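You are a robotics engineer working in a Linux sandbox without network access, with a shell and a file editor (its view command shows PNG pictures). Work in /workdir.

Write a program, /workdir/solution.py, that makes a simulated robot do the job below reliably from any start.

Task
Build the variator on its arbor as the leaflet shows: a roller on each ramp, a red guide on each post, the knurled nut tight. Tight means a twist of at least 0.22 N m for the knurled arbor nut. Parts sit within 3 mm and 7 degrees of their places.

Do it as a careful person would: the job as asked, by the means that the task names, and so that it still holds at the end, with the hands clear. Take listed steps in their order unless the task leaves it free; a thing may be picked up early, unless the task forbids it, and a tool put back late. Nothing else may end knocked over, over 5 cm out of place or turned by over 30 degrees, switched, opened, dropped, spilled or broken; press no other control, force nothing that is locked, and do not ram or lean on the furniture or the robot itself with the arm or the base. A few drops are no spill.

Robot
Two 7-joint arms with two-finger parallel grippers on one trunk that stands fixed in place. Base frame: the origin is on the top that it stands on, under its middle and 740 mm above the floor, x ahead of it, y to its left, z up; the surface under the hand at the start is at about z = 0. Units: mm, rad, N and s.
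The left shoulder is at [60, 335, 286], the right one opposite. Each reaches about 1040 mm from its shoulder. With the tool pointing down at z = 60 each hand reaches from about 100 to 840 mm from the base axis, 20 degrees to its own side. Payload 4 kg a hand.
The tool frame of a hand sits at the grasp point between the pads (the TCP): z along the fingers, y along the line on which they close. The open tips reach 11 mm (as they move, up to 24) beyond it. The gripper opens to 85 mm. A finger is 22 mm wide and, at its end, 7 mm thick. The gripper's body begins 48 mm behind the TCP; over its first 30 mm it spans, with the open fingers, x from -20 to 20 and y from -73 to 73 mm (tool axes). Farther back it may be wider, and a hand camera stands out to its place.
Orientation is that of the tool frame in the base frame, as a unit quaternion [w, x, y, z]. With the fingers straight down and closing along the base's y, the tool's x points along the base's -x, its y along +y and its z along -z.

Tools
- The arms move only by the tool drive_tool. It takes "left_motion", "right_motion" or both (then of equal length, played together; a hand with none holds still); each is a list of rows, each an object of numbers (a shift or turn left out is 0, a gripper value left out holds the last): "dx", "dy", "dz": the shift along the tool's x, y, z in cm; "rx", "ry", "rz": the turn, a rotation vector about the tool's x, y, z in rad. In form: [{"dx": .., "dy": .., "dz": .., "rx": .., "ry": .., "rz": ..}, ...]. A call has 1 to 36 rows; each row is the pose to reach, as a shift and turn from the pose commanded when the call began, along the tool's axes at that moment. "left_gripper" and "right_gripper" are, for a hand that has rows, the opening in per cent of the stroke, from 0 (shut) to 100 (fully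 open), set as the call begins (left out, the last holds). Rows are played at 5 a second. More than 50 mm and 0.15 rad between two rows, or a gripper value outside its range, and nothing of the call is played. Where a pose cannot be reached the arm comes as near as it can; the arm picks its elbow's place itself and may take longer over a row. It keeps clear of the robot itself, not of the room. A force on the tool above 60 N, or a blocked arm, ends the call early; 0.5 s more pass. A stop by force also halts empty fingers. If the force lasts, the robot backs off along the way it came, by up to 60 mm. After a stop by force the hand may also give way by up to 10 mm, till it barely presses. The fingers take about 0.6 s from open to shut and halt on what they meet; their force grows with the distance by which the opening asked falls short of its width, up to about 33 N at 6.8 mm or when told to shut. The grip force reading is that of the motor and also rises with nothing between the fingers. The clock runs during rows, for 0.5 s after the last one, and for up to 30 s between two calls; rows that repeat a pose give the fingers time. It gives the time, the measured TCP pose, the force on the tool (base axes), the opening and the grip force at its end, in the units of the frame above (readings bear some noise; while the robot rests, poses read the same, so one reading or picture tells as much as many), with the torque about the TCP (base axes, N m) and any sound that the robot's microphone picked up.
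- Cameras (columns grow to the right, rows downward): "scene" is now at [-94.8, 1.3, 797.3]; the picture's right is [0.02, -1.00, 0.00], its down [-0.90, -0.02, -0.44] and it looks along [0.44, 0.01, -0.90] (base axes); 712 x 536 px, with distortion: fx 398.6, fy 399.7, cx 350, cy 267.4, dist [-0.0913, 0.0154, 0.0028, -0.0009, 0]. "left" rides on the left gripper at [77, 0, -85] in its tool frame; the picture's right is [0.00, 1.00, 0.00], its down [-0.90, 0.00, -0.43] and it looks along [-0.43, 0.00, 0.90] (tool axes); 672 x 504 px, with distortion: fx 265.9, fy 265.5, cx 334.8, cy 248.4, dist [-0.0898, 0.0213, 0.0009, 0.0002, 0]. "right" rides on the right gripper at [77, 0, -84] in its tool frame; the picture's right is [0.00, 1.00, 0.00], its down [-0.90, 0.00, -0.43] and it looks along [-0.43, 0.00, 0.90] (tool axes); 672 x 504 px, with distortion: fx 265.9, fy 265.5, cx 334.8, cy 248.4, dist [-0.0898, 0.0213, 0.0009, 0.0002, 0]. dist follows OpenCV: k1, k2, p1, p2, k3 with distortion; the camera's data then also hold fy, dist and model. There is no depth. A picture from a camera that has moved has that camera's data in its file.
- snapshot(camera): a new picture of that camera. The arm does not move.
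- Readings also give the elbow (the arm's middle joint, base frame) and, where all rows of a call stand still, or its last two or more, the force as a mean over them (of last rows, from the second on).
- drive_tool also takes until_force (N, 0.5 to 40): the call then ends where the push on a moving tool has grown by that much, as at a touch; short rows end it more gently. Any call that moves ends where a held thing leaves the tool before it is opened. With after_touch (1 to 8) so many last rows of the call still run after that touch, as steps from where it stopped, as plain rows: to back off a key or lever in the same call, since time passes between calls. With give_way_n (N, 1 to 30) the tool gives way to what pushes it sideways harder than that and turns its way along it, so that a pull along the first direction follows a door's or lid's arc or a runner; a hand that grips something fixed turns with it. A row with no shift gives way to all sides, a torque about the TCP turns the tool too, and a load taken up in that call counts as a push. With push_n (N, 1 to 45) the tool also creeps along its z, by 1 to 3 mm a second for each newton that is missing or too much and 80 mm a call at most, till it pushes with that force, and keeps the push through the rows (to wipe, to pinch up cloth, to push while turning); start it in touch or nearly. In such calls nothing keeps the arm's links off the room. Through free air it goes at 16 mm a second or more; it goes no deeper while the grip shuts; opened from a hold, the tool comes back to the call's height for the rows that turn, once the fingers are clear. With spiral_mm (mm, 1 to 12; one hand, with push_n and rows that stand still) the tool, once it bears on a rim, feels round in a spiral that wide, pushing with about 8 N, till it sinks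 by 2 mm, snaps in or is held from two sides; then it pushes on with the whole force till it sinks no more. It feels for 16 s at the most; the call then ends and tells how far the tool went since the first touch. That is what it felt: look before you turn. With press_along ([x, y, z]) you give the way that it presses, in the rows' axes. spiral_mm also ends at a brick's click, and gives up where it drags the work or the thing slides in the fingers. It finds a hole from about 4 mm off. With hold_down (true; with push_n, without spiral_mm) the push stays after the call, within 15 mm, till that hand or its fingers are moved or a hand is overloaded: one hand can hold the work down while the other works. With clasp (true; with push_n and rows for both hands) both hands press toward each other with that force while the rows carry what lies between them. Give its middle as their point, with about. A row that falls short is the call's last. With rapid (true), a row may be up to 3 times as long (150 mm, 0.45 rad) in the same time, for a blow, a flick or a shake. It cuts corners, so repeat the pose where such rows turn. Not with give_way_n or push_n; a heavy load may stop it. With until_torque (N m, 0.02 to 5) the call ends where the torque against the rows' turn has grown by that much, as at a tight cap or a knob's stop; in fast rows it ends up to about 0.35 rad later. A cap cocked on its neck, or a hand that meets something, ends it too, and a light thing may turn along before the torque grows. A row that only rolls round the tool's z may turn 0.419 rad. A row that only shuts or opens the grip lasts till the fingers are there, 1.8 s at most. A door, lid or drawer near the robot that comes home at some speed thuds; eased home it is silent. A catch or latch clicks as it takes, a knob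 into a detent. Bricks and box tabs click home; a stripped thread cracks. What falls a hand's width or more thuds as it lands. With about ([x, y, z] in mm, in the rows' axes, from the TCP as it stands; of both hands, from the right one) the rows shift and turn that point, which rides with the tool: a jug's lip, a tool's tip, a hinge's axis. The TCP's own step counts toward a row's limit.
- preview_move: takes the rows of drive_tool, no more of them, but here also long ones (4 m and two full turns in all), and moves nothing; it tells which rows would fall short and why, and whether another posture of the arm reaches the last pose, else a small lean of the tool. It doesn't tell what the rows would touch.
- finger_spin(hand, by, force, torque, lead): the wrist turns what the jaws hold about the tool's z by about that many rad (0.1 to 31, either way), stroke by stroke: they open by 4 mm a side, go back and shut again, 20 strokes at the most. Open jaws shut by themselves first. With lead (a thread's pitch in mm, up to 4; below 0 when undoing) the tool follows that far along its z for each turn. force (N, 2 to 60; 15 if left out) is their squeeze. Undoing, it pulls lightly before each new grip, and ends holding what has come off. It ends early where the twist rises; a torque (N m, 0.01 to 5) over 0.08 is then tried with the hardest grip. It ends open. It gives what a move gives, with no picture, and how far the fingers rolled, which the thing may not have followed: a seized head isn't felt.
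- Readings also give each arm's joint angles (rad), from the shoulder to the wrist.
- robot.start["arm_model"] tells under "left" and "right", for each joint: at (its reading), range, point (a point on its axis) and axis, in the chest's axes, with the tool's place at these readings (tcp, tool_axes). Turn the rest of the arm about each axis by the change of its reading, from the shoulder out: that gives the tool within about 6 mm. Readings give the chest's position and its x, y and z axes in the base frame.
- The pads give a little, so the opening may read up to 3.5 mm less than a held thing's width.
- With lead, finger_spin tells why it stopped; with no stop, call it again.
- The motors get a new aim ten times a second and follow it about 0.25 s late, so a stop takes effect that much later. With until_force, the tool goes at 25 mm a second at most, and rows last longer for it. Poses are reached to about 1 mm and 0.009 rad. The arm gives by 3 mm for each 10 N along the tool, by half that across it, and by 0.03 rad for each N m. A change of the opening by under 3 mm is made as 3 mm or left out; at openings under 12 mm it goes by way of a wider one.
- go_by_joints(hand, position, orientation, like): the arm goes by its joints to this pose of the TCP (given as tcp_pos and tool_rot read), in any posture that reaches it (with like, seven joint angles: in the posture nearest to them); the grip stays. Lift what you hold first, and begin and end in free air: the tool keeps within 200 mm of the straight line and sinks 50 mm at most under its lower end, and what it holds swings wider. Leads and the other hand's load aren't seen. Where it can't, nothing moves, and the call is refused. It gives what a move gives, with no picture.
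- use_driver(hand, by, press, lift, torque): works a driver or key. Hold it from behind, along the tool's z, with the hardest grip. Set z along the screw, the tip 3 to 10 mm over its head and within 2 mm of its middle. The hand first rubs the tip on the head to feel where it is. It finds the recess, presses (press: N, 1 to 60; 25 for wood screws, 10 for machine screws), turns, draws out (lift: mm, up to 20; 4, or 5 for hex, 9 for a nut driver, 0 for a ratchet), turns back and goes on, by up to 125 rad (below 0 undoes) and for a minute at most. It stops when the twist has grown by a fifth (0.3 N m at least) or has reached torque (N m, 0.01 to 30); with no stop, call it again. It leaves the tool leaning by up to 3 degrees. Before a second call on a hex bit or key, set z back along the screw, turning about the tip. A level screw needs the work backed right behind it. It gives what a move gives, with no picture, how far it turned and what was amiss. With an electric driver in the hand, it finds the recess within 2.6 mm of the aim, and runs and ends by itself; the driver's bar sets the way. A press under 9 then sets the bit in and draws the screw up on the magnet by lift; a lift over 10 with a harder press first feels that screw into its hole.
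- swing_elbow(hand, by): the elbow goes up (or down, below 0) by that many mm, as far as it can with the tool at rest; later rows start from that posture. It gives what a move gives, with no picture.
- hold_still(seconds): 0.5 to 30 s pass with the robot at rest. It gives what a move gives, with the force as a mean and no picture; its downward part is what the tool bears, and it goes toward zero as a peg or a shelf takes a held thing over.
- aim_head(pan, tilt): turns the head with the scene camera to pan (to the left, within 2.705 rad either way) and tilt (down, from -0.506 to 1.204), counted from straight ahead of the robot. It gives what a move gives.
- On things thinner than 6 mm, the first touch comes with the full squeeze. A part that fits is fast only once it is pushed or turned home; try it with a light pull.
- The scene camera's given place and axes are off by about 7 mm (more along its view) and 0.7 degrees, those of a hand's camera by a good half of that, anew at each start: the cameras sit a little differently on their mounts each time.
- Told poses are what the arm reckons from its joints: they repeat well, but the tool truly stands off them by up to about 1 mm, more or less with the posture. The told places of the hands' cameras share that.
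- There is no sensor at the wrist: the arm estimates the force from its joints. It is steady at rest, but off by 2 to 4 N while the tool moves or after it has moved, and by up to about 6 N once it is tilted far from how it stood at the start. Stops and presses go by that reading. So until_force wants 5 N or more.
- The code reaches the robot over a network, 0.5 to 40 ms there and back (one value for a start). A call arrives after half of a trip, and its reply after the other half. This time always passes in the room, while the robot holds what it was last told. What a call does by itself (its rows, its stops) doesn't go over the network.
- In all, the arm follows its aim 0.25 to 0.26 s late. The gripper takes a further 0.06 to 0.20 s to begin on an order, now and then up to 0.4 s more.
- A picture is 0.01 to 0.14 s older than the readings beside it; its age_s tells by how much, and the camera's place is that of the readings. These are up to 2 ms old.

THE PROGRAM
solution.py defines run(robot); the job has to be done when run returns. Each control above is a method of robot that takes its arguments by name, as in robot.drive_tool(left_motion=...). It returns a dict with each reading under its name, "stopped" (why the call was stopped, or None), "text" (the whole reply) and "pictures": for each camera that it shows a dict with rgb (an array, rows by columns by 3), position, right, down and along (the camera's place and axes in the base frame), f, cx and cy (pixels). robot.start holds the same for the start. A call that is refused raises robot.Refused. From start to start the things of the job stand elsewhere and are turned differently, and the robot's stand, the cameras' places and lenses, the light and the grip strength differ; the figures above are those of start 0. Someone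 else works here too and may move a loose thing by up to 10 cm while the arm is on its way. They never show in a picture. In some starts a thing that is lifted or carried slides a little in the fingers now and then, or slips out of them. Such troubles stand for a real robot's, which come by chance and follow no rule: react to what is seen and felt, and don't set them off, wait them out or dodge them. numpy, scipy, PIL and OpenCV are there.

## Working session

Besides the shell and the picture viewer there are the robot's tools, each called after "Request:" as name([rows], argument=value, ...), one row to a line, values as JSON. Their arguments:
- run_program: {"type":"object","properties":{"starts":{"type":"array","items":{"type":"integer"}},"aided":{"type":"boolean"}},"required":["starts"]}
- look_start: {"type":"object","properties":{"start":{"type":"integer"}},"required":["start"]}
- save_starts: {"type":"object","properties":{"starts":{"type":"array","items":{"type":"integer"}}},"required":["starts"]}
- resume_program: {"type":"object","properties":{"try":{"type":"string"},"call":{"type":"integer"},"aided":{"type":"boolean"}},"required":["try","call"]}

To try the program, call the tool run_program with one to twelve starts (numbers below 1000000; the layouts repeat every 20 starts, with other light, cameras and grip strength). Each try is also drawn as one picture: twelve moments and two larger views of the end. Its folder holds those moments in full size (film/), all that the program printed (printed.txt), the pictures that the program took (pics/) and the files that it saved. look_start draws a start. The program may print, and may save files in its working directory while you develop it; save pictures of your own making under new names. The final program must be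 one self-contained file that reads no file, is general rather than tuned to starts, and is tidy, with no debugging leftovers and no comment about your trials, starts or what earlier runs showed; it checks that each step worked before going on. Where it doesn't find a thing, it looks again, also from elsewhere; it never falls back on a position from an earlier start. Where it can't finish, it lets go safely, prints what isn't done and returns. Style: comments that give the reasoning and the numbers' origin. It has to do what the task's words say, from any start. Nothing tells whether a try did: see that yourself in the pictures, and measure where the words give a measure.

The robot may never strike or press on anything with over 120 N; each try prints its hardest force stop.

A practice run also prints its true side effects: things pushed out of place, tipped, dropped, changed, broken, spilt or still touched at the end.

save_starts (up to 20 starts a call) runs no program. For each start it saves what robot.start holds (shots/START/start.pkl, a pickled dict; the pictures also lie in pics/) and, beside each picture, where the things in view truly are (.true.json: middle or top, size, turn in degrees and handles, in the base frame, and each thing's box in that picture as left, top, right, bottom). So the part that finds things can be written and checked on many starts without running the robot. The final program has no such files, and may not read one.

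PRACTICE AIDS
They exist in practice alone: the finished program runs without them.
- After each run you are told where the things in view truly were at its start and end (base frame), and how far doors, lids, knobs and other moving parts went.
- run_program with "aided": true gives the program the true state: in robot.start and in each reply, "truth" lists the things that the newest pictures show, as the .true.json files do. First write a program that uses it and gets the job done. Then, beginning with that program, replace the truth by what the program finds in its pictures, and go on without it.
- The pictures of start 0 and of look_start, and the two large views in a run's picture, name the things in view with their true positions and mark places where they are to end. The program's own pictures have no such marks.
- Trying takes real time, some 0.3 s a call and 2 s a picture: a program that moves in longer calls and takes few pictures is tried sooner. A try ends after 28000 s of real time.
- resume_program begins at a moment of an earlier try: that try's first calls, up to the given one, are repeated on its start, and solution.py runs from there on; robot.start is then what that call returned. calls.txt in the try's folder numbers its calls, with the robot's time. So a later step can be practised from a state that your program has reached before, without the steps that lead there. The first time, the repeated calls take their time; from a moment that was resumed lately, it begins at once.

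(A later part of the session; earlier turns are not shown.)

```bash
cd /workdir && cat src/10_*.py src/20_*.py src/25_*.py
```

```text
from functools import cached_property, lru_cache
from itertools import product

import cv2
import numpy as np
from scipy.linalg import eigvalsh
from scipy.ndimage import maximum_filter
from scipy.optimize import least_squares
from scipy.spatial.transform import Rotation

PI = np.pi
UP = np.array([0.0, 0.0, 1.0])


# ---------------------------------------------------------------- poses
# A pose is a 4 x 4 matrix; lengths are in mm and angles in rad.

def pose(position=(0, 0, 0), turn=(0, 0, 0)):
    """Pose from a position and a rotation vector or rotation matrix."""
    T = np.eye(4)
    turn = np.asarray(turn, float)
    T[:3, :3] = cv2.Rodrigues(turn)[0] if turn.ndim == 1 else turn
    T[:3, 3] = position
    return T


def shift(x=0.0, y=0.0, z=0.0):
    return pose((x, y, z))


def spin(x=0.0, y=0.0, z=0.0):
    return pose(turn=(x, y, z))


def apply(T, points):
    return np.asarray(points, float) @ T[:3, :3].T + T[:3, 3]


def inverse(T):
    return pose(-T[:3, :3].T @ T[:3, 3], T[:3, :3].T)


def rotvec(R):
    return Rotation.from_matrix(R[:3, :3]).as_rotvec()


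def unit(v):
    v = np.asarray(v, float)
    return v / np.maximum(np.linalg.norm(v, axis=-1, keepdims=True), 1e-9)


def wrap(angle, period=2 * PI):
    return (angle + period / 2) % period - period / 2


def heading(v):
    return np.arctan2(v[1], v[0])


def slant(axis):
    """Angle between a unit vector and the vertical."""
    return np.arccos(np.clip(axis[..., 2], -1, 1))


def apart(A, B):
    """Level distance between two poses."""
    return np.linalg.norm(A[:2, 3] - B[:2, 3])


def grid(*axes):
    return np.stack(np.meshgrid(*axes, indexing="ij"), -1).reshape(-1, len(axes))


def steps(reach, step):
    """Values from -reach to reach that include 0."""
    n = int(round(reach / step))
    return np.arange(-n, n + 1) * step


# ---------------------------------------------------------------- shapes

class Shape:
    """A thing's model: solids that hide what is behind them, and edges that show in pictures."""

    def __init__(self, spacing=1.5):
        self.spacing = spacing              # between the samples along an edge
        self.points = np.zeros((0, 3))      # samples of the sharp edges
        self.tangents = np.zeros((0, 3))
        self.walls = []                     # round walls: their outline depends on the view
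        self.tubes = []
        self.boxes = []

    def _edge(self, points, tangents):
        self.points = np.vstack([self.points, points])
        self.tangents = np.vstack([self.tangents, np.broadcast_to(tangents, points.shape)])
        return self

    def line(self, a, b, frame=np.eye(4)):
        a, b = apply(frame, a), apply(frame, b)
        n = max(1, int(np.linalg.norm(b - a) / self.spacing))
        return self._edge(a + np.outer((np.arange(n) + 1) / (n + 1), b - a), unit(b - a))

    def outline(self, corners, frame=np.eye(4), closed=True):
        for a, b in zip(corners, corners[1:] + corners[:1] * closed):
            self.line(a, b, frame)
        return self

    def circle(self, radius, z, start=0.0, end=2 * PI, frame=np.eye(4)):
        n = max(8, int((end - start) * radius / self.spacing))
        a = start + (end - start) * (np.arange(n) + 0.5) / n
        points = np.c_[radius * np.cos(a), radius * np.sin(a), np.full(n, z)]
        tangents = np.c_[-np.sin(a), np.cos(a), np.zeros(n)]
        return self._edge(apply(frame, points), tangents @ frame[:3, :3].T)

    def wall(self, radius, low, high):
        self.walls.append((radius, np.arange(low + self.spacing / 2, high, self.spacing)))
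        return self

    def tube(self, inner, outer, low, high):
        self.tubes.append((inner, outer, low, high))
        return self

    def box(self, low, high, frame=np.eye(4)):
        self.boxes.append((np.array(low, float), np.array(high, float), inverse(frame)))
        return self

    def edges(self, eye):
        """Edge samples and their directions for a camera at eye (own axes)."""
        points, tangents = [self.points], [self.tangents]
        for radius, z in self.walls:
            out = np.hypot(eye[0], eye[1])
            if out > 1.5 * radius:
                for a in heading(eye) + np.array([-1, 1]) * np.arccos(radius / out):
                    points.append(grid([radius * np.cos(a)], [radius * np.sin(a)], z))
                    tangents.append(np.tile(UP, (len(z), 1)))
        return np.vstack(points), np.vstack(tangents)

    def hides(self, points, eye, grow):
        """Which points lie behind the solids, grown by grow, for a camera at eye (own axes)."""
        def behind(low, high, into=np.eye(4)):
            p = apply(into, points)
            ray = apply(into, eye) - p + 1e-9
            a, b = (low - grow - p) / ray, (high + grow - p) / ray
            return np.maximum(np.minimum(a, b).max(1), 0) < np.minimum(np.maximum(a, b).min(1), 1)

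        hidden = np.zeros(len(points), bool)
        if not behind(*self.bounds).any():
            return hidden
        for box in self.boxes:
            hidden |= behind(*box)
        ray = eye - points + 1e-9
        nearest = -(points[:, :2] * ray[:, :2]).sum(1) / (ray[:, :2] ** 2).sum(1)
        for inner, outer, low, high in self.tubes:
            a, b = (low - grow - points[:, 2]) / ray[:, 2], (high + grow - points[:, 2]) / ray[:, 2]
            a, b = np.clip(np.minimum(a, b), 0, 1), np.clip(np.maximum(a, b), 0, 1)
            at_a, at_b, least = (np.hypot(*(points[:, :2] + t[:, None] * ray[:, :2]).T)
                                 for t in (a, b, np.clip(nearest, a, b)))
            hidden |= (b > a) & (least < outer + grow) & (np.maximum(at_a, at_b) > inner - grow)
        return hidden

    def gap(self, points):
        """Distance of each point (own axes) from the solids; below 0 inside them."""
        beyond = [np.maximum(low - p, p - high)
                  for low, high, into in self.boxes for p in [apply(into, points)]]
        r, z = np.hypot(points[:, 0], points[:, 1]), points[:, 2]
        beyond += [np.c_[np.maximum((inner or -outer) - r, r - outer), np.maximum(low - z, z - high)]
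                   for inner, outer, low, high in self.tubes]
        return np.min([np.linalg.norm(np.maximum(b, 0), axis=1) + np.minimum(b.max(1), 0)
                       for b in beyond], axis=0)

    def bulk(self, step):
        """Points all through the solids, for tests of clearance."""
        def span(a, b):
            return np.linspace(a, b, max(2, int(np.ceil((b - a) / step)) + 1))
        cloud = [apply(inverse(into), grid(*map(span, low, high))) for low, high, into in self.boxes]
        for inner, outer, low, high in self.tubes:
            r, a, z = grid(span(inner, outer), span(0, 2 * PI * outer) / outer, span(low, high)).T
            cloud.append(np.c_[r * np.cos(a), r * np.sin(a), z])
        return np.vstack(cloud)

    @cached_property
    def bounds(self):
        corners = [apply(inverse(into), grid(*zip(low, high))) for low, high, into in self.boxes]
        corners += [[(-outer, -outer, low), (outer, outer, high)] for _, outer, low, high in self.tubes]
        return np.vstack(corners).min(0), np.vstack(corners).max(0)


# ---------------------------------------------------------------- the kit
# Sizes were measured on the parts. They are the kit's own; where things stand is always looked up.

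THIRDS = [spin(z=PI + k * 2 * PI / 3) for k in range(3)]    # posts and notches, x pointing outward
SIXTHS = [spin(z=PI / 6 + k * PI / 3) for k in range(6)]    # roller pockets, likewise
BOARD_TOP = 12.0


def ring(inner, outer, height, bevel=0.0):
    """A ring about z with its middle at the origin; its outer edges may be bevelled."""
    top = height / 2
    shape = Shape(1.0).tube(inner, outer, bevel - top, top - bevel).wall(outer, bevel - top, top - bevel)
    if bevel:
        shape.tube(inner, outer - bevel, -top, top).circle(outer, top - bevel).circle(outer, bevel - top)
    for z in (-top, top):
        shape.circle(inner, z).circle(outer - bevel, z)
    return shape


def pulley_shape():
    """Origin at its foot: hub, rim, flange, three posts and the walls of six roller pockets."""
    shape = Shape().tube(12.5, 15.5, 0, 28).tube(46.8, 49.5, 12, 28).tube(12.5, 53.6, 9.3, 11.3)
    shape.tube(15.5, 46.8, 11, 12).circle(12.5, 28).circle(46.7, 28).circle(49.7, 28.3).circle(53.7, 11.3)
    for pocket in SIXTHS:
        for y in (-7.6, 7.6):
            shape.line((17, y, 20), (40, y, 20), pocket)
        shape.box((21, 7.6, 12), (44, 12.1, 19.1), pocket).box((21, -12.1, 12), (44, -7.6, 19.1), pocket)
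        shape.box((28, -7.5, 12), (45, 7.5, 19.1), pocket @ spin(z=PI / 6))
    for post in THIRDS:
        shape.box((37, -2.5, 19), (47.1, 2.5, 40), post)
        shape.outline([(37.5, -1.4, 42), (46.6, -1.4, 42), (46.6, 1.4, 42), (37.5, 1.4, 42)], post)
        for y in (-2.5, 2.5):
            shape.line((37, y, 39.6), (37, y, 20), post).line((47.1, y, 39.6), (47.1, y, 28), post)
    return shape


def plate_shape():
    """Origin at its foot: a hub on a disc with three notches."""
    shape = Shape().tube(7.9, 13, 0, 11.75).tube(7.9, 22, 0, 4.9).tube(7.9, 31.85, 0, 3.8)
    shape.circle(7.9, 11.75).circle(13, 11.75)
    edge = np.arcsin(6.3 / 45.7)
    for notch in THIRDS:
        shape.circle(45.7, 3.45, edge, 2 * PI / 3 - edge, notch)
        shape.outline([(45.2, -6.3, 3.45), (31.85, -6.3, 3.8), (31.85, 6.3, 3.8), (45.2, 6.3, 3.45)],
                      notch, closed=False)
        for a in (0.36, 0.82, 1.28, 1.74):
            shape.box((25, -9.5, 0), (44.6, 9.5, 3.4), notch @ spin(z=a))
    return shape


def guide_shape():
    """Origin at its middle: a wide head above a narrow foot, with a slot that opens toward x."""
    shape = Shape(1.0).box((-6, -9, 0), (-2, 9, 8.5)).box((-6, -6, -8.5), (-2, 6, 8.5))
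    shape.outline([(-6, -9, 8.5), (6, -9, 8.5), (6, -2.9, 8.5), (-2, -2.9, 8.5),
                   (-2, 2.9, 8.5), (6, 2.9, 8.5), (6, 9, 8.5), (-6, 9, 8.5)])
    shape.line((-6, -4, -8.5), (-6, 4, -8.5))
    for side in (-1, 1):
        slot, foot, head = side * 2.9, side * 6, side * 9
        shape.box((-6, min(slot, head), 0), (6, max(slot, head), 8.5))
        shape.box((-6, min(slot, foot), -8.5), (6, max(slot, foot), 8.5))
        shape.outline([(-6, head, 8.5), (-6, head, 0), (6, head, 0), (6, head, 8.5)], closed=False)
        shape.line((-6, side * 4.5, -8.5), (6, side * 4.5, -8.5))
        for x in (-6, 6):
            shape.outline([(x, head, 0), (x, foot, 0), (x, foot, -7)], closed=False)
        for x in (-2, 6):
            shape.line((x, slot, 8.5), (x, slot, -7.5))
    return shape


def arbor_shape():
    """Origin on the table under its axis: base with four screws, collar, shaft and thread."""
    shape = Shape(2.0).box((-60, -65, BOARD_TOP), (60, 65, 27.3))
    shape.outline([(-60, -65, 27.3), (60, -65, 27.3), (60, 65, 27.3), (-60, 65, 27.3)])
    for x, y in grid([-50, 50], [-55, 55]):
        shape.circle(4.3, 28.2, frame=shift(x, y))
    shape.tube(0, 22, 27.3, 51.2).circle(22, 51.2).wall(22, 28, 51)
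    shape.tube(0, 7.5, 51.2, 98.5).wall(7.5, 52, 98.5).tube(0, 6, 98.5, 113).wall(6, 100, 112)
    return shape


def board_shape():
    """The board that the arbor is cleated to, in the arbor's axes."""
    shape = Shape(6.0).box((-147, -350, 0), (129, 350, BOARD_TOP))
    return shape.outline([(x, y, BOARD_TOP) for x, y in ((-147, -350), (129, -350), (129, 350), (-147, 350))])


def leaflet_shape():
    """Origin on the table under the middle of its lower edge; it leans back by 30 degrees."""
    face = shift(z=0.5) @ spin(y=PI / 6)
    shape = Shape(6.0).box((0, -210, 0), (60, 210, 305), face)
    return shape.outline([(0, -210, 0), (0, 210, 0), (0, 210, 305), (0, -210, 305)], face)


ARBOR, BOARD, LEAFLET = arbor_shape(), board_shape(), leaflet_shape()
CLEATS = Shape().box((-69, -31, 0), (69, 31, 21)).box((-31, -74, 0), (31, 74, 21))
TABLE = Shape().box((-2000, -2000, -100), (2000, 2000, 0))


# ---------------------------------------------------------------- the hand (tool axes)

CAMERA = np.array([77.0, 0.0, -85.0])


def fingertip(width):
    """How far the tips stand beyond the TCP. They swing on 57.5 mm links.

    That is 11 mm when open, and 0.7 mm more by which the arm hangs lower than it reckons."""
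    return np.sqrt(57.5 ** 2 - (width / 2 - 5.5) ** 2) - 32.3


@lru_cache(maxsize=None)
def fingers(width):
    """Pads, their backs, the links and the palm at a width in whole mm."""
    tip, y = fingertip(width), width / 2
    shape = Shape().box((-20, -40, -100), (20, 40, -48))
    for side in (np.eye(4), spin(z=PI)):
        shape.box((-11, y, tip - 37.5), (11, y + 7, tip), side)
        shape.box((-7.5, y + 7, tip - 37.5), (7.5, y + 12, tip - 6), side)
        shape.box((-20, y, -100), (20, min(73, y + 45), tip - 36), side)
    return shape


@lru_cache(maxsize=None)
def hand_points(width):
    """Points through the fingers (close together), the camera and the wrist."""
    pads, rest = Shape(), Shape()
    for box in fingers(width).boxes:
        (pads if box[1][0] < 12 else rest).boxes.append(box)
    rest.box((38, -45, -118), (101, 45, -82)).box((38, -45, -190), (80, 45, -165)).tube(38, 42, -350, -100)
    return np.vstack([pads.bulk(4.0), rest.bulk(18.0)])


# ---------------------------------------------------------------- kinds of parts

OUTWARD = spin(x=PI)        # a tool with its fingers down and its camera toward x
UPRIGHT, ON_EDGE = np.eye(4), spin(y=PI / 2)


def yaws(count, period=2 * PI):
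    return [spin(z=period * k / count) for k in range(count)]


def tilts(*rings):
    """Turns that tip z by each (angle, number of directions)."""
    return [T @ spin(y=angle) for angle, count in rings for T in yaws(count)]


def grips(width, height, frames, lean, depths, offsets=(0,)):
    """Ways to hold a part: (tool pose in its axes, width, cost).

    The pads close along a frame's y on a point of the part's axis at this height. The tool leans
    about y by up to lean, the tips pass the point by a depth, and the pads may sit to one side."""
    return [(shift(z=height) @ frame @ spin(y=tip) @ OUTWARD @ shift(offset, 0, depth - fingertip(width)),
             width, 0.5 * depths.index(depth) + 0.08 * abs(offset) + 0.2 * abs(wrap(tip, PI / 2)))
            for frame, tip, depth, offset in product(frames, steps(lean, PI / 12), depths, offsets)]


class Kind:
    """What is common to all parts of one sort."""

    def __init__(self, name, shape, holds, rests=(UPRIGHT,), askew=(), twins=(), colour=None, count=1, drop=0.0):
        self.name, self.shape, self.colour, self.count = name, shape, colour, count
        self.holds = holds
        self.drop = drop        # how far above its seat it may be let go, where the fingers reach no lower
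        self.rests = rests      # the ways it lies on a level top; the first is the way it is fitted
        self.round = not shape.boxes
        # Turns of a part that leans on something, and turns that leave it looking the same.
        self.askew = askew or tilts((0.35, 6), (0.7, 12), (1.1, 16), (PI / 2, 24))
        self.twins = np.array(twins or [flip @ T for flip in (UPRIGHT, spin(y=PI)) for T in yaws(24)])
        self.cloud = shape.bulk(4.0)
        self.radius = np.hypot(*self.cloud[:, :2].T).max()
        self.middle = np.mean(shape.bounds, axis=0) * UP

    def lying(self, turn, point):
        """Its pose when it is turned so and rests on a level top at point."""
        return pose(point) @ shift(z=-apply(turn, self.cloud)[:, 2].min()) @ turn

    def turns(self, thorough):
        """Turns to try on pictures; they lie 15 degrees apart about the vertical."""
        if self.round:
            return [UPRIGHT] + self.askew if thorough else [UPRIGHT] + tilts((PI / 2, 24))[:12] * (len(self.rests) > 1)
        about = yaws(24 // len(self.twins), 2 * PI / len(self.twins))
        return [T @ rest for rest in self.rests for T in about] + self.askew * thorough

    def tidy(self, T):
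        """The same pose of a round part, written with its z upward and its y level."""
        if not self.round:
            return T
        axis = T[:3, 2] * (1 if T[2, 2] >= 0 else -1)
        return pose(T[:3, 3]) @ spin(z=heading(axis)) @ spin(y=slant(axis))


ACROSS, BY_ENDS, BY_HUB = [UPRIGHT], [spin(x=PI / 2)], yaws(8, 2 * PI / 3)
SIDES, CORNERS = (0, -4, 4), (0, -4, 4, -8, 8)
LEANING_DISC = [lean @ T for lean in tilts((0.2, 6), (0.45, 10)) for T in yaws(10, 2 * PI / 3)]

SPACER = Kind("spacer", ring(7.8, 18, 5), grips(36, 0, ACROSS, 0.8, (3.5, 1.7, 0), CORNERS),
              colour="yellow", drop=6)
BOSS = Kind("drive boss", ring(8, 12, 33, 0.8),
            grips(24, 3, ACROSS, PI / 2, (5, 2.5), CORNERS) + grips(33, 0, BY_ENDS, 0, (6, 3), SIDES),
            rests=(UPRIGHT, ON_EDGE))
PULLEY = Kind("pulley", pulley_shape(), grips(31, 24, BY_HUB, 0.5, (3.6, 1.0, -1.2)),
              askew=LEANING_DISC, twins=yaws(3))
# In the pulley the fingers have to stay above the hub, so a roller is taken by the top of its ends.
ROLLER = Kind("roller", ring(3, 9, 14),
              grips(14, 0, BY_ENDS, 0, (-3.5, 2), SIDES) + grips(18, 0, ACROSS, PI / 2, (4, 1.5), CORNERS),
              rests=(ON_EDGE, UPRIGHT), colour="yellow", count=6, drop=6)
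PLATE = Kind("ramp plate", plate_shape(), grips(26, 9, BY_HUB, 0.3, (3.2, 0.4)),
             askew=LEANING_DISC, twins=yaws(3))
# A guide may lie on any of its six faces; on its side it may also tip onto its foot by 24 degrees.
GUIDE = Kind("guide", guide_shape(),
             grips(18, 4.25, yaws(2), PI, (3.2, 1), CORNERS)
             + grips(12, 0, [spin(z=PI / 2), spin(z=-PI / 2)], PI, (4, 1.5), CORNERS)
             + grips(17, 0, [spin(x=PI / 2), spin(x=-PI / 2)], PI, (4, 1.5), CORNERS),
             rests=(UPRIGHT, spin(y=PI / 2), spin(y=-PI / 2), spin(x=PI / 2), spin(x=-PI / 2),
                    spin(x=1.15), spin(x=-1.15), spin(x=PI)),
             askew=[lean @ T for T in yaws(15)
                    for lean in tilts((0.4, 7), (0.8, 12), (1.2, 15), (1.6, 16), (2.0, 15), (2.4, 11), (2.8, 6))],
             twins=yaws(1), colour="red", count=3, drop=1.5)
WASHER = Kind("washer", ring(6.6, 15, 3), grips(30, 0, ACROSS, 0.8, (3, 0.8, -0.5), CORNERS), drop=4)
NUT = Kind("nut", ring(6.8, 17, 15, 1.7), grips(34, 0, ACROSS, PI / 2, (5.5, 2.5, 0), CORNERS),
           rests=(UPRIGHT, ON_EDGE))
ORDER = [SPACER, BOSS, PULLEY, ROLLER, PLATE, GUIDE, WASHER, NUT]       # as the leaflet lists them
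```

```bash
cd /workdir && cat src/30_*.py src/40_*.py
```

```text
# ---------------------------------------------------------------- pictures

class View:
    """One picture, with the camera's pose and what of the hand stands in its way."""

    def __init__(self, picture, fix=np.eye(4), hand=()):
        u, _, v = np.linalg.svd(np.array([picture[k] for k in ("right", "down", "along")], float).T)
        self.told = pose(picture["position"], u @ v)
        self.pose = self.told @ fix
        self.focal = np.array([picture["f"], picture.get("fy", picture["f"])])
        self.middle = np.array([picture["cx"], picture["cy"]])
        self.lens = picture.get("dist", np.zeros(5))
        self.rgb = np.asarray(picture["rgb"], np.uint8)
        self.hand = list(hand)
        # The grain: what is left of the brightness after taking off its local mean.
        grey = self.rgb.mean(2, dtype=np.float32)
        self.grain = 1.5 * float(np.median(np.abs(grey - cv2.blur(grey, (3, 3))))) + 0.3
        self._cache = {}

    @property
    def eye(self):
        return self.pose[:3, 3]

    def project(self, points):
        """Pixels of points; those that are far out of view go to (-99, -99)."""
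        c = (points - self.eye) @ self.pose[:3, :3]
        depth = np.maximum(c[..., 2], 1e-3)
        x, y = c[..., 0] / depth, c[..., 1] / depth
        k1, k2, p1, p2, k3 = self.lens
        r2 = np.minimum(x * x + y * y, 4.0)
        scale = 1 + r2 * (k1 + r2 * (k2 + r2 * k3))
        flat = np.stack([x * scale + 2 * p1 * x * y + p2 * (r2 + 2 * x * x),
                         y * scale + 2 * p2 * x * y + p1 * (r2 + 2 * y * y)], -1)
        return np.where((r2 < 4.0)[..., None], flat * self.focal + self.middle, -99.0)

    def ray(self, pixel):
        flat = (np.reshape(pixel, (1, 1, 2)) - self.middle) / self.focal
        return unit(self.pose[:3, :3] @ [*cv2.undistortPoints(flat, np.eye(3), np.array(self.lens, float))[0, 0], 1])

    def onto(self, pixel, height):
        """Where a pixel's ray meets a level plane."""
        ray = self.ray(pixel)
        return self.eye + ray * (height - self.eye[2]) / ray[2]

    def within(self, pixels, border=4):
        return ((pixels > border) & (pixels < np.array(self.rgb.shape[1::-1]) - 1 - border)).all(-1)

    def sees(self, points, others=()):
        """Which points are in the picture and behind neither the hand nor the (shape, pose) others."""
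        seen = self.within(self.project(points))
        for things, grow in ((self.hand, 0.6), (others, -0.3)):
            for shape, T in things:
                back = inverse(T)
                seen &= ~shape.hides(apply(back, points), apply(back, self.eye), grow)
        return seen

    def layer(self, name, *args):
        """A derived picture, made once."""
        if (name, args) not in self._cache:
            self._cache[name, args] = getattr(self, "_" + name)(*args)
        return self._cache[name, args]

    def _smooth(self):
        return cv2.GaussianBlur(self.rgb.astype(np.float32), (0, 0), 0.6)

    def _colour(self, name):
        """How surely each pixel has this colour, 0 to 1. Ratios of channels hold in light and shade.

        The limits for red and yellow lie halfway between those parts and the wood. The blue is
        so dull that a colour cast can mimic it, so it counts from the picture's usual colour."""
        red, green, blue = np.log(self.layer("smooth") + 8).transpose(2, 0, 1)
        excess = {"red": red - green - 0.43, "yellow": green - blue - 0.52,
                  "blue": blue - green - np.median(blue - green) - 0.22}[name]
        return np.clip(0.5 + excess / 0.2, 0, 1)

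    def _field(self, blur):
        """Each pixel's edge direction as a vector of twice its angle, of length up to 1.

        Metal shows brighter or darker than its ground from view to view, so only an edge's
        direction is used, not its sign; changes as weak as the grain fade out."""
        smooth = self.layer("smooth")
        gx, gy = cv2.Scharr(smooth, -1, 1, 0) / 32, cv2.Scharr(smooth, -1, 0, 1) / 32
        field = np.dstack([(gx * gx - gy * gy).sum(2), (2 * gx * gy).sum(2)])
        field /= ((gx * gx + gy * gy).sum(2) + (3 + 1.5 * self.grain) ** 2)[..., None]
        return cv2.GaussianBlur(field, (0, 0), blur) if blur else field

    def _clutter(self):
        """High where edges run in many directions, as on any part; straight edges and wood grain cancel."""
        field = self.layer("field", 0)
        return (cv2.GaussianBlur(np.linalg.norm(field, axis=2), (0, 0), 6)
                - np.linalg.norm(cv2.GaussianBlur(field, (0, 0), 6), axis=2))


def sample(image, pixels, how=cv2.INTER_LINEAR):
    """Values of a picture at an (n, m, 2) array of pixels."""
    return cv2.remap(image, np.asarray(pixels, np.float32), None, how)


def visible_edges(shape, T, view, others=()):
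    """The shape's edge samples that the view shows: points, their pixels, and the normals there."""
    eye = apply(inverse(T), view.eye)
    own, tangents = shape.edges(eye)
    free = ~shape.hides(own, eye, -0.25)
    points, tangents = apply(T, own[free]), tangents[free] @ T[:3, :3].T
    # An edge that points nearly at the camera has no usable direction in the picture.
    keep = view.sees(points, others) & (np.abs((unit(points - view.eye) * tangents).sum(1)) < 0.94)
    points, tangents = points[keep], tangents[keep]
    pixels = view.project(points)
    return points, pixels, unit(view.project(points + 0.1 * tangents) - pixels)[:, ::-1] * [1, -1]


def agreement(view, pixels, normals, blur):
    """How well the picture's edges at (n, m, 2) pixels run across the m normals: -1 to 1."""
    x, y = normals.astype(np.float32).T
    field = sample(view.layer("field", blur), pixels)
    return field[..., 0] * (x * x - y * y) + field[..., 1] * (2 * x * y)


def match(shape, T, views, others=()):
    """Share of the shape's edges that the views show in their places: about 0 to 1.

    The worse direction in each picture counts, so that one long edge of the board, say, makes no match."""
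    total, count = 0.0, 20
    for view in views:
        _, pixels, normals = visible_edges(shape, T, view, others)
        found = agreement(view, pixels[None], normals, 0)[0] if len(pixels) else np.zeros(0)
        shown, due = normals.T * found @ normals, normals.T @ normals + 2 * np.eye(2)
        total += len(pixels) * (0.7 * eigvalsh(shown, due)[0] + 0.3 * np.trace(shown) / np.trace(due))
        count += len(pixels)
    return total / count


def search(shape, poses, offsets, views, blur, others=()):
    """For each pose its best shift among the offsets: a list of (score, pose), best first."""
    middle = np.mean([T[:3, 3] for T in poses], axis=0)
    moves = [(view.project(middle + offsets) - view.project(middle))[:, None].astype(np.float32) for view in views]
    results = []
    for T in poses:
        total, count = np.zeros(len(offsets)), 10
        for view, move in zip(views, moves):
            _, pixels, normals = visible_edges(shape, T, view, others)
            if len(pixels):
                every = 1 + len(pixels) // 70
                total += every * agreement(view, pixels[::every].astype(np.float32) + move,
                                           normals[::every], blur).sum(1)
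                count += len(pixels)
        best = total.argmax()
        results.append((total[best] / count, shift(*offsets[best]) @ T))
    return sorted(results, key=lambda r: -r[0])


def edge_offsets(view, pixels, normals, reach):
    """From each pixel along its normal: the way to the likeliest edge, and its weight (0 to 1)."""
    along = steps(reach + 1.5, 0.5)
    line = sample(view.layer("smooth"), pixels[:, None] + along[:, None] * normals[:, None],
                  cv2.INTER_CUBIC)
    slope = np.linalg.norm(line[:, 2:] - line[:, :-2], axis=2)
    before, at, after = slope[:, :-2], slope[:, 1:-1], slope[:, 2:]
    along = along[2:-2]
    merit = np.sqrt(at) * np.exp(-(along / reach) ** 2) * ((at >= before) & (at > after))
    pick = np.arange(len(pixels)), merit.argmax(1)
    before, at, after = before[pick], at[pick], after[pick]
    fine = 0.25 * (after - before) / np.maximum(2 * at - before - after, 1e-6)
    weight = (merit[pick] > 0) * at ** 2 / (at ** 2 + (8 + 3 * view.grain) ** 2)
    return along[pick[1]] + np.clip(fine, -0.25, 0.25), weight


def edge_equations(shape, T, view, reach, others=()):
    """Linear equations for a small motion of the shape (shift, turn about its origin; base axes).

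    Gives rows, the offsets in pixels that they should make, and weights in which stray edges
    count little."""
    points, pixels, normals = visible_edges(shape, T, view, others)
    if not len(points):
        return np.zeros((0, 6)), np.zeros(0), np.zeros(0)
    offsets, weights = edge_offsets(view, pixels, normals, reach)
    pull = np.stack([((view.project(points + 0.1 * e) - pixels) * normals).sum(1) * 10
                     for e in np.eye(3)], 1)
    rows = np.hstack([pull, np.cross(points - T[:3, 3], pull)])
    return rows, offsets, weights / (1 + (offsets / (0.45 * reach)) ** 2)


def fit(shape, T, views, slack, reach=3.0, others=(), axes=np.eye(3)):
    """Draw the shape onto the pictures' edges, starting up to reach pixels off.

    slack: how far it is expected to be off, as three shifts and three turns along axes."""
    basis = np.kron(np.eye(2), axes) * np.asarray(slack, float)
    moved = np.zeros(6)
    for now in np.r_[np.geomspace(reach, 1.5, 4), 1.5, 1.5]:
        rows, offsets, weights = map(np.concatenate, zip(
            *(edge_equations(shape, T, view, now, others) for view in views)))
        rows = rows @ basis
        # Neighbouring samples err together, so each counts as a measure good to one pixel.
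        step = np.linalg.solve(rows.T * weights @ rows + np.eye(6), rows.T @ (weights * offsets) - moved)
        moved += step
        step = basis @ step
        T = pose(T[:3, 3] + step[:3], pose(turn=step[3:])[:3, :3] @ T[:3, :3])
    return T


# ---------------------------------------------------------------- the arms

class Miss(Exception):
    """A step did not work; the work is looked at anew and the step is tried again."""


UPPER_ARM, FOREARM, WRIST = 420.8, 314.4, 309.5     # link lengths, from the arm model's joints
ROW_MM, ROW_RAD = 40.0, 0.125                       # a little under the limits of a row


def blend(A, B, share):
    """The pose that lies this share of the way from A to B."""
    return pose(A[:3, 3] + share * (B[:3, 3] - A[:3, 3]),
                pose(turn=share * rotvec(B @ inverse(A)))[:3, :3] @ A[:3, :3])


def differ(A, B):
    """Distance and angle between two poses."""
    return np.linalg.norm(A[:3, 3] - B[:3, 3]), np.linalg.norm(rotvec(B @ inverse(A)))


class Arm:
    """One arm with its gripper and camera."""

    def __init__(self, robot, name):
        self.robot, self.name = robot, name
        foot, shoulder = robot.start["arm_model"][name]["point"][:2]
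        self.shoulder = np.array([foot[0], foot[1], shoulder[2]]) + robot.start["chest position"]
        self.side = np.sign(self.shoulder[1])
        self.fix = np.eye(4)        # from the camera's told pose to its true one
        self.load = None            # the part in the fingers
        self.grip = None            # the tool's pose in that part's axes
        self.span = None            # the part's width between the pads
        self.read(robot.start)

    def read(self, reply):
        w, *xyz = reply[self.name + "_tool_rot"]
        self.tcp = pose(reply[self.name + "_tcp_pos"], Rotation.from_quat([*xyz, w]).as_matrix())
        self.aim = self.tcp         # the commanded pose, which rows count from
        self.width = reply[self.name + "_width"]
        self.force = np.array(reply[self.name + "_force"])
        return reply

    def holding(self):
        """Whether the jaws stand at the load's width; the pads give by up to 3.5 mm."""
        return -4 < self.width - self.span < 2

    def look(self):
        hand = [(fingers(int(round(self.width))), self.tcp)]
        return View(self.robot.snapshot(camera=self.name)["pictures"][self.name], self.fix, hand)

    # -- reach

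    def stretch(self, T):
        """For an array of tool poses, how far each joint is from the middle (0) to the end (1) of its range.

        The joints are worked out for an elbow that stays up. Where they near their ends the arm
        swings its elbow low instead, and nothing keeps that off the table."""
        z, y = T[:, :3, 2], T[:, :3, 1]
        wrist = T[:, :3, 3] - WRIST * z - self.shoulder
        span, along = np.linalg.norm(wrist, axis=1), unit(wrist)
        level = unit(np.cross(UP, along))
        dip = np.arccos(np.clip((FOREARM ** 2 + span ** 2 - UPPER_ARM ** 2) / (2 * FOREARM * span), -1, 1))
        fore = along * np.cos(dip)[:, None] - np.cross(along, level) * np.sin(dip)[:, None]
        hinge = unit(np.cross(fore, z))
        bend = np.arccos(np.clip((fore * z).sum(1), -1, 1))
        twist = np.arccos(np.clip((level * hinge).sum(1), -1, 1))
        roll = np.arccos(np.clip(-(hinge * y).sum(1), -1, 1))
        inward = -self.side * np.arctan2(wrist[:, 1], wrist[:, 0])
        return np.abs([(span - 490) / 230, (bend - 1.07) / 0.88, twist / 1.9, roll / 2.45,
                       (inward - 0.1) / 1.5, np.minimum(np.hypot(*wrist[:, :2].T) - 400, 0) / 190])

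    def strain(self, T):
        """How awkward each of an array of tool poses is; infinite where it is out of reach."""
        shares = self.stretch(T)
        return np.where(shares.max(0) < 1, (shares ** 6).sum(0) + 0.1 * shares[3] ** 2, np.inf)

    def facing(self, point, roll=0.0, lean=(0.0, 0.0)):
        """Tool pose at a point. Roll and lean count from the arm's own direction to that point."""
        return (pose(point) @ spin(z=heading(point - self.shoulder)) @ spin(*lean)
                @ OUTWARD @ spin(z=roll))

    def polar(self, T):
        """A pose as the wrist's bearing and distance, the TCP's height, the lean and the roll.

        Paths that are even in these go round the arm's foot and never wind up the last joint."""
        wrist = T[:3, 3] - WRIST * T[:3, 2] - self.shoulder
        R = spin(z=-heading(wrist)) @ T
        lean = unit(np.cross(-UP, R[:3, 2])) * slant(-R[:3, 2])
        # The arms start with the wrist rolled about half a turn, each toward its own side.
        roll = wrap(heading((OUTWARD @ spin(*-lean) @ R)[:3, 0]) - 0.4 * self.side) + 0.4 * self.side
        return np.array([heading(wrist), np.hypot(*wrist[:2]), T[2, 3], *lean[:2], roll])

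    def unpolar(self, values):
        bearing, distance, height, lean_x, lean_y, roll = values
        T = spin(z=bearing) @ shift(distance) @ spin(lean_x, lean_y) @ OUTWARD @ spin(z=roll) @ shift(z=WRIST)
        return shift(*self.shoulder[:2], height - T[2, 3]) @ T

    # -- motion

    def rows(self, poses):
        rows, turn = [], np.zeros(3)
        for S in inverse(self.aim) @ np.array(poses):
            # Past half a turn the rotation vector has to go on growing instead of flipping.
            short = rotvec(S)
            turn = min(short, short - 2 * PI * unit(short), key=lambda r: np.linalg.norm(r - turn))
            rows.append(dict(zip(("dx", "dy", "dz", "rx", "ry", "rz"), np.r_[S[:3, 3] / 10, turn].tolist())))
            if np.linalg.norm(turn) > 5.4:
                break
        return {self.name + "_motion": rows}

    def drive(self, poses, width=None, free=True, **how):
        """Play poses as rows, and tell why the call was stopped, if it was."""
        order = self.rows(poses)
        if width is not None:
            order[self.name + "_gripper"] = float(np.clip(width / 0.85, 0, 100))
        way = differ(self.aim, poses[-1])[0]
        stopped = self.read(self.robot.drive_tool(**order, **how))["stopped"]
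        if not stopped:
            # The commanded pose is not told. It is reckoned along, and in free air drawn toward the
            # reading: only a little after short moves, since the joints stick by up to a millimetre.
            self.aim = blend(poses[-1], self.tcp, free * min(0.8, 0.15 + way / 300))
        return stopped

    def follow(self, path, width=None, pace=1.0):
        """Go along path(0..1) in free air, starting and stopping gently."""
        shares = np.linspace(0, 1, 41)
        poses = [path(s) for s in shares]
        effort = np.cumsum([0] + [np.max(np.divide(differ(a, b), (ROW_MM, ROW_RAD))) / pace + 1e-6
                                  for a, b in zip(poses, poses[1:])])
        calls = int(np.ceil(effort[-1] / 20))
        count = int(effort[-1] / calls) + 3
        speed = np.minimum(np.minimum(np.arange(1, count + 1), np.arange(count, 0, -1)), 2.0)
        for call in range(calls):
            marks = (call + np.cumsum(speed) / speed.sum()) * effort[-1] / calls
            poses = [path(s) for s in np.interp(marks, effort, shares)]
            stopped = self.drive(poses, width)
            if stopped or differ(self.tcp, poses[-1])[0] > 8:
                raise Miss(f"the {self.name} arm was held up: {stopped or 'out of reach'}")

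    def move(self, goal, width=None, pace=1.0):
        start = self.aim
        self.follow(lambda s: blend(start, goal, s), width, pace)

    def allowed(self, poses):
        """Whether the robot itself finds all these poses in reach and clear of its own body."""
        return not any("fall short" in key for key in self.robot.preview_move(**self.rows(poses)))

    def feel(self, goal, way, force, step):
        """Come to goal from the side that way points to, in rows of this step; tell if a touch ended it.

        The tool trails its aim by up to a millimetre, but steadily while it keeps its direction.
        So the rows count from the reading, and the first of them takes that error out."""
        while True:
            self.aim = self.tcp
            length = (self.tcp[:3, 3] - goal[:3, 3]) @ way
            count = max(1, int(np.ceil(length / step)))
            poses = [pose(way * length * (1 - (k + 1) / count)) @ goal for k in range(min(count, 36))]
            stopped = self.drive(poses, free=False, until_force=force)
            if stopped or count <= 36:
                return bool(stopped)

    def jaws(self, width):
        self.drive([self.aim], width, free=False)
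```

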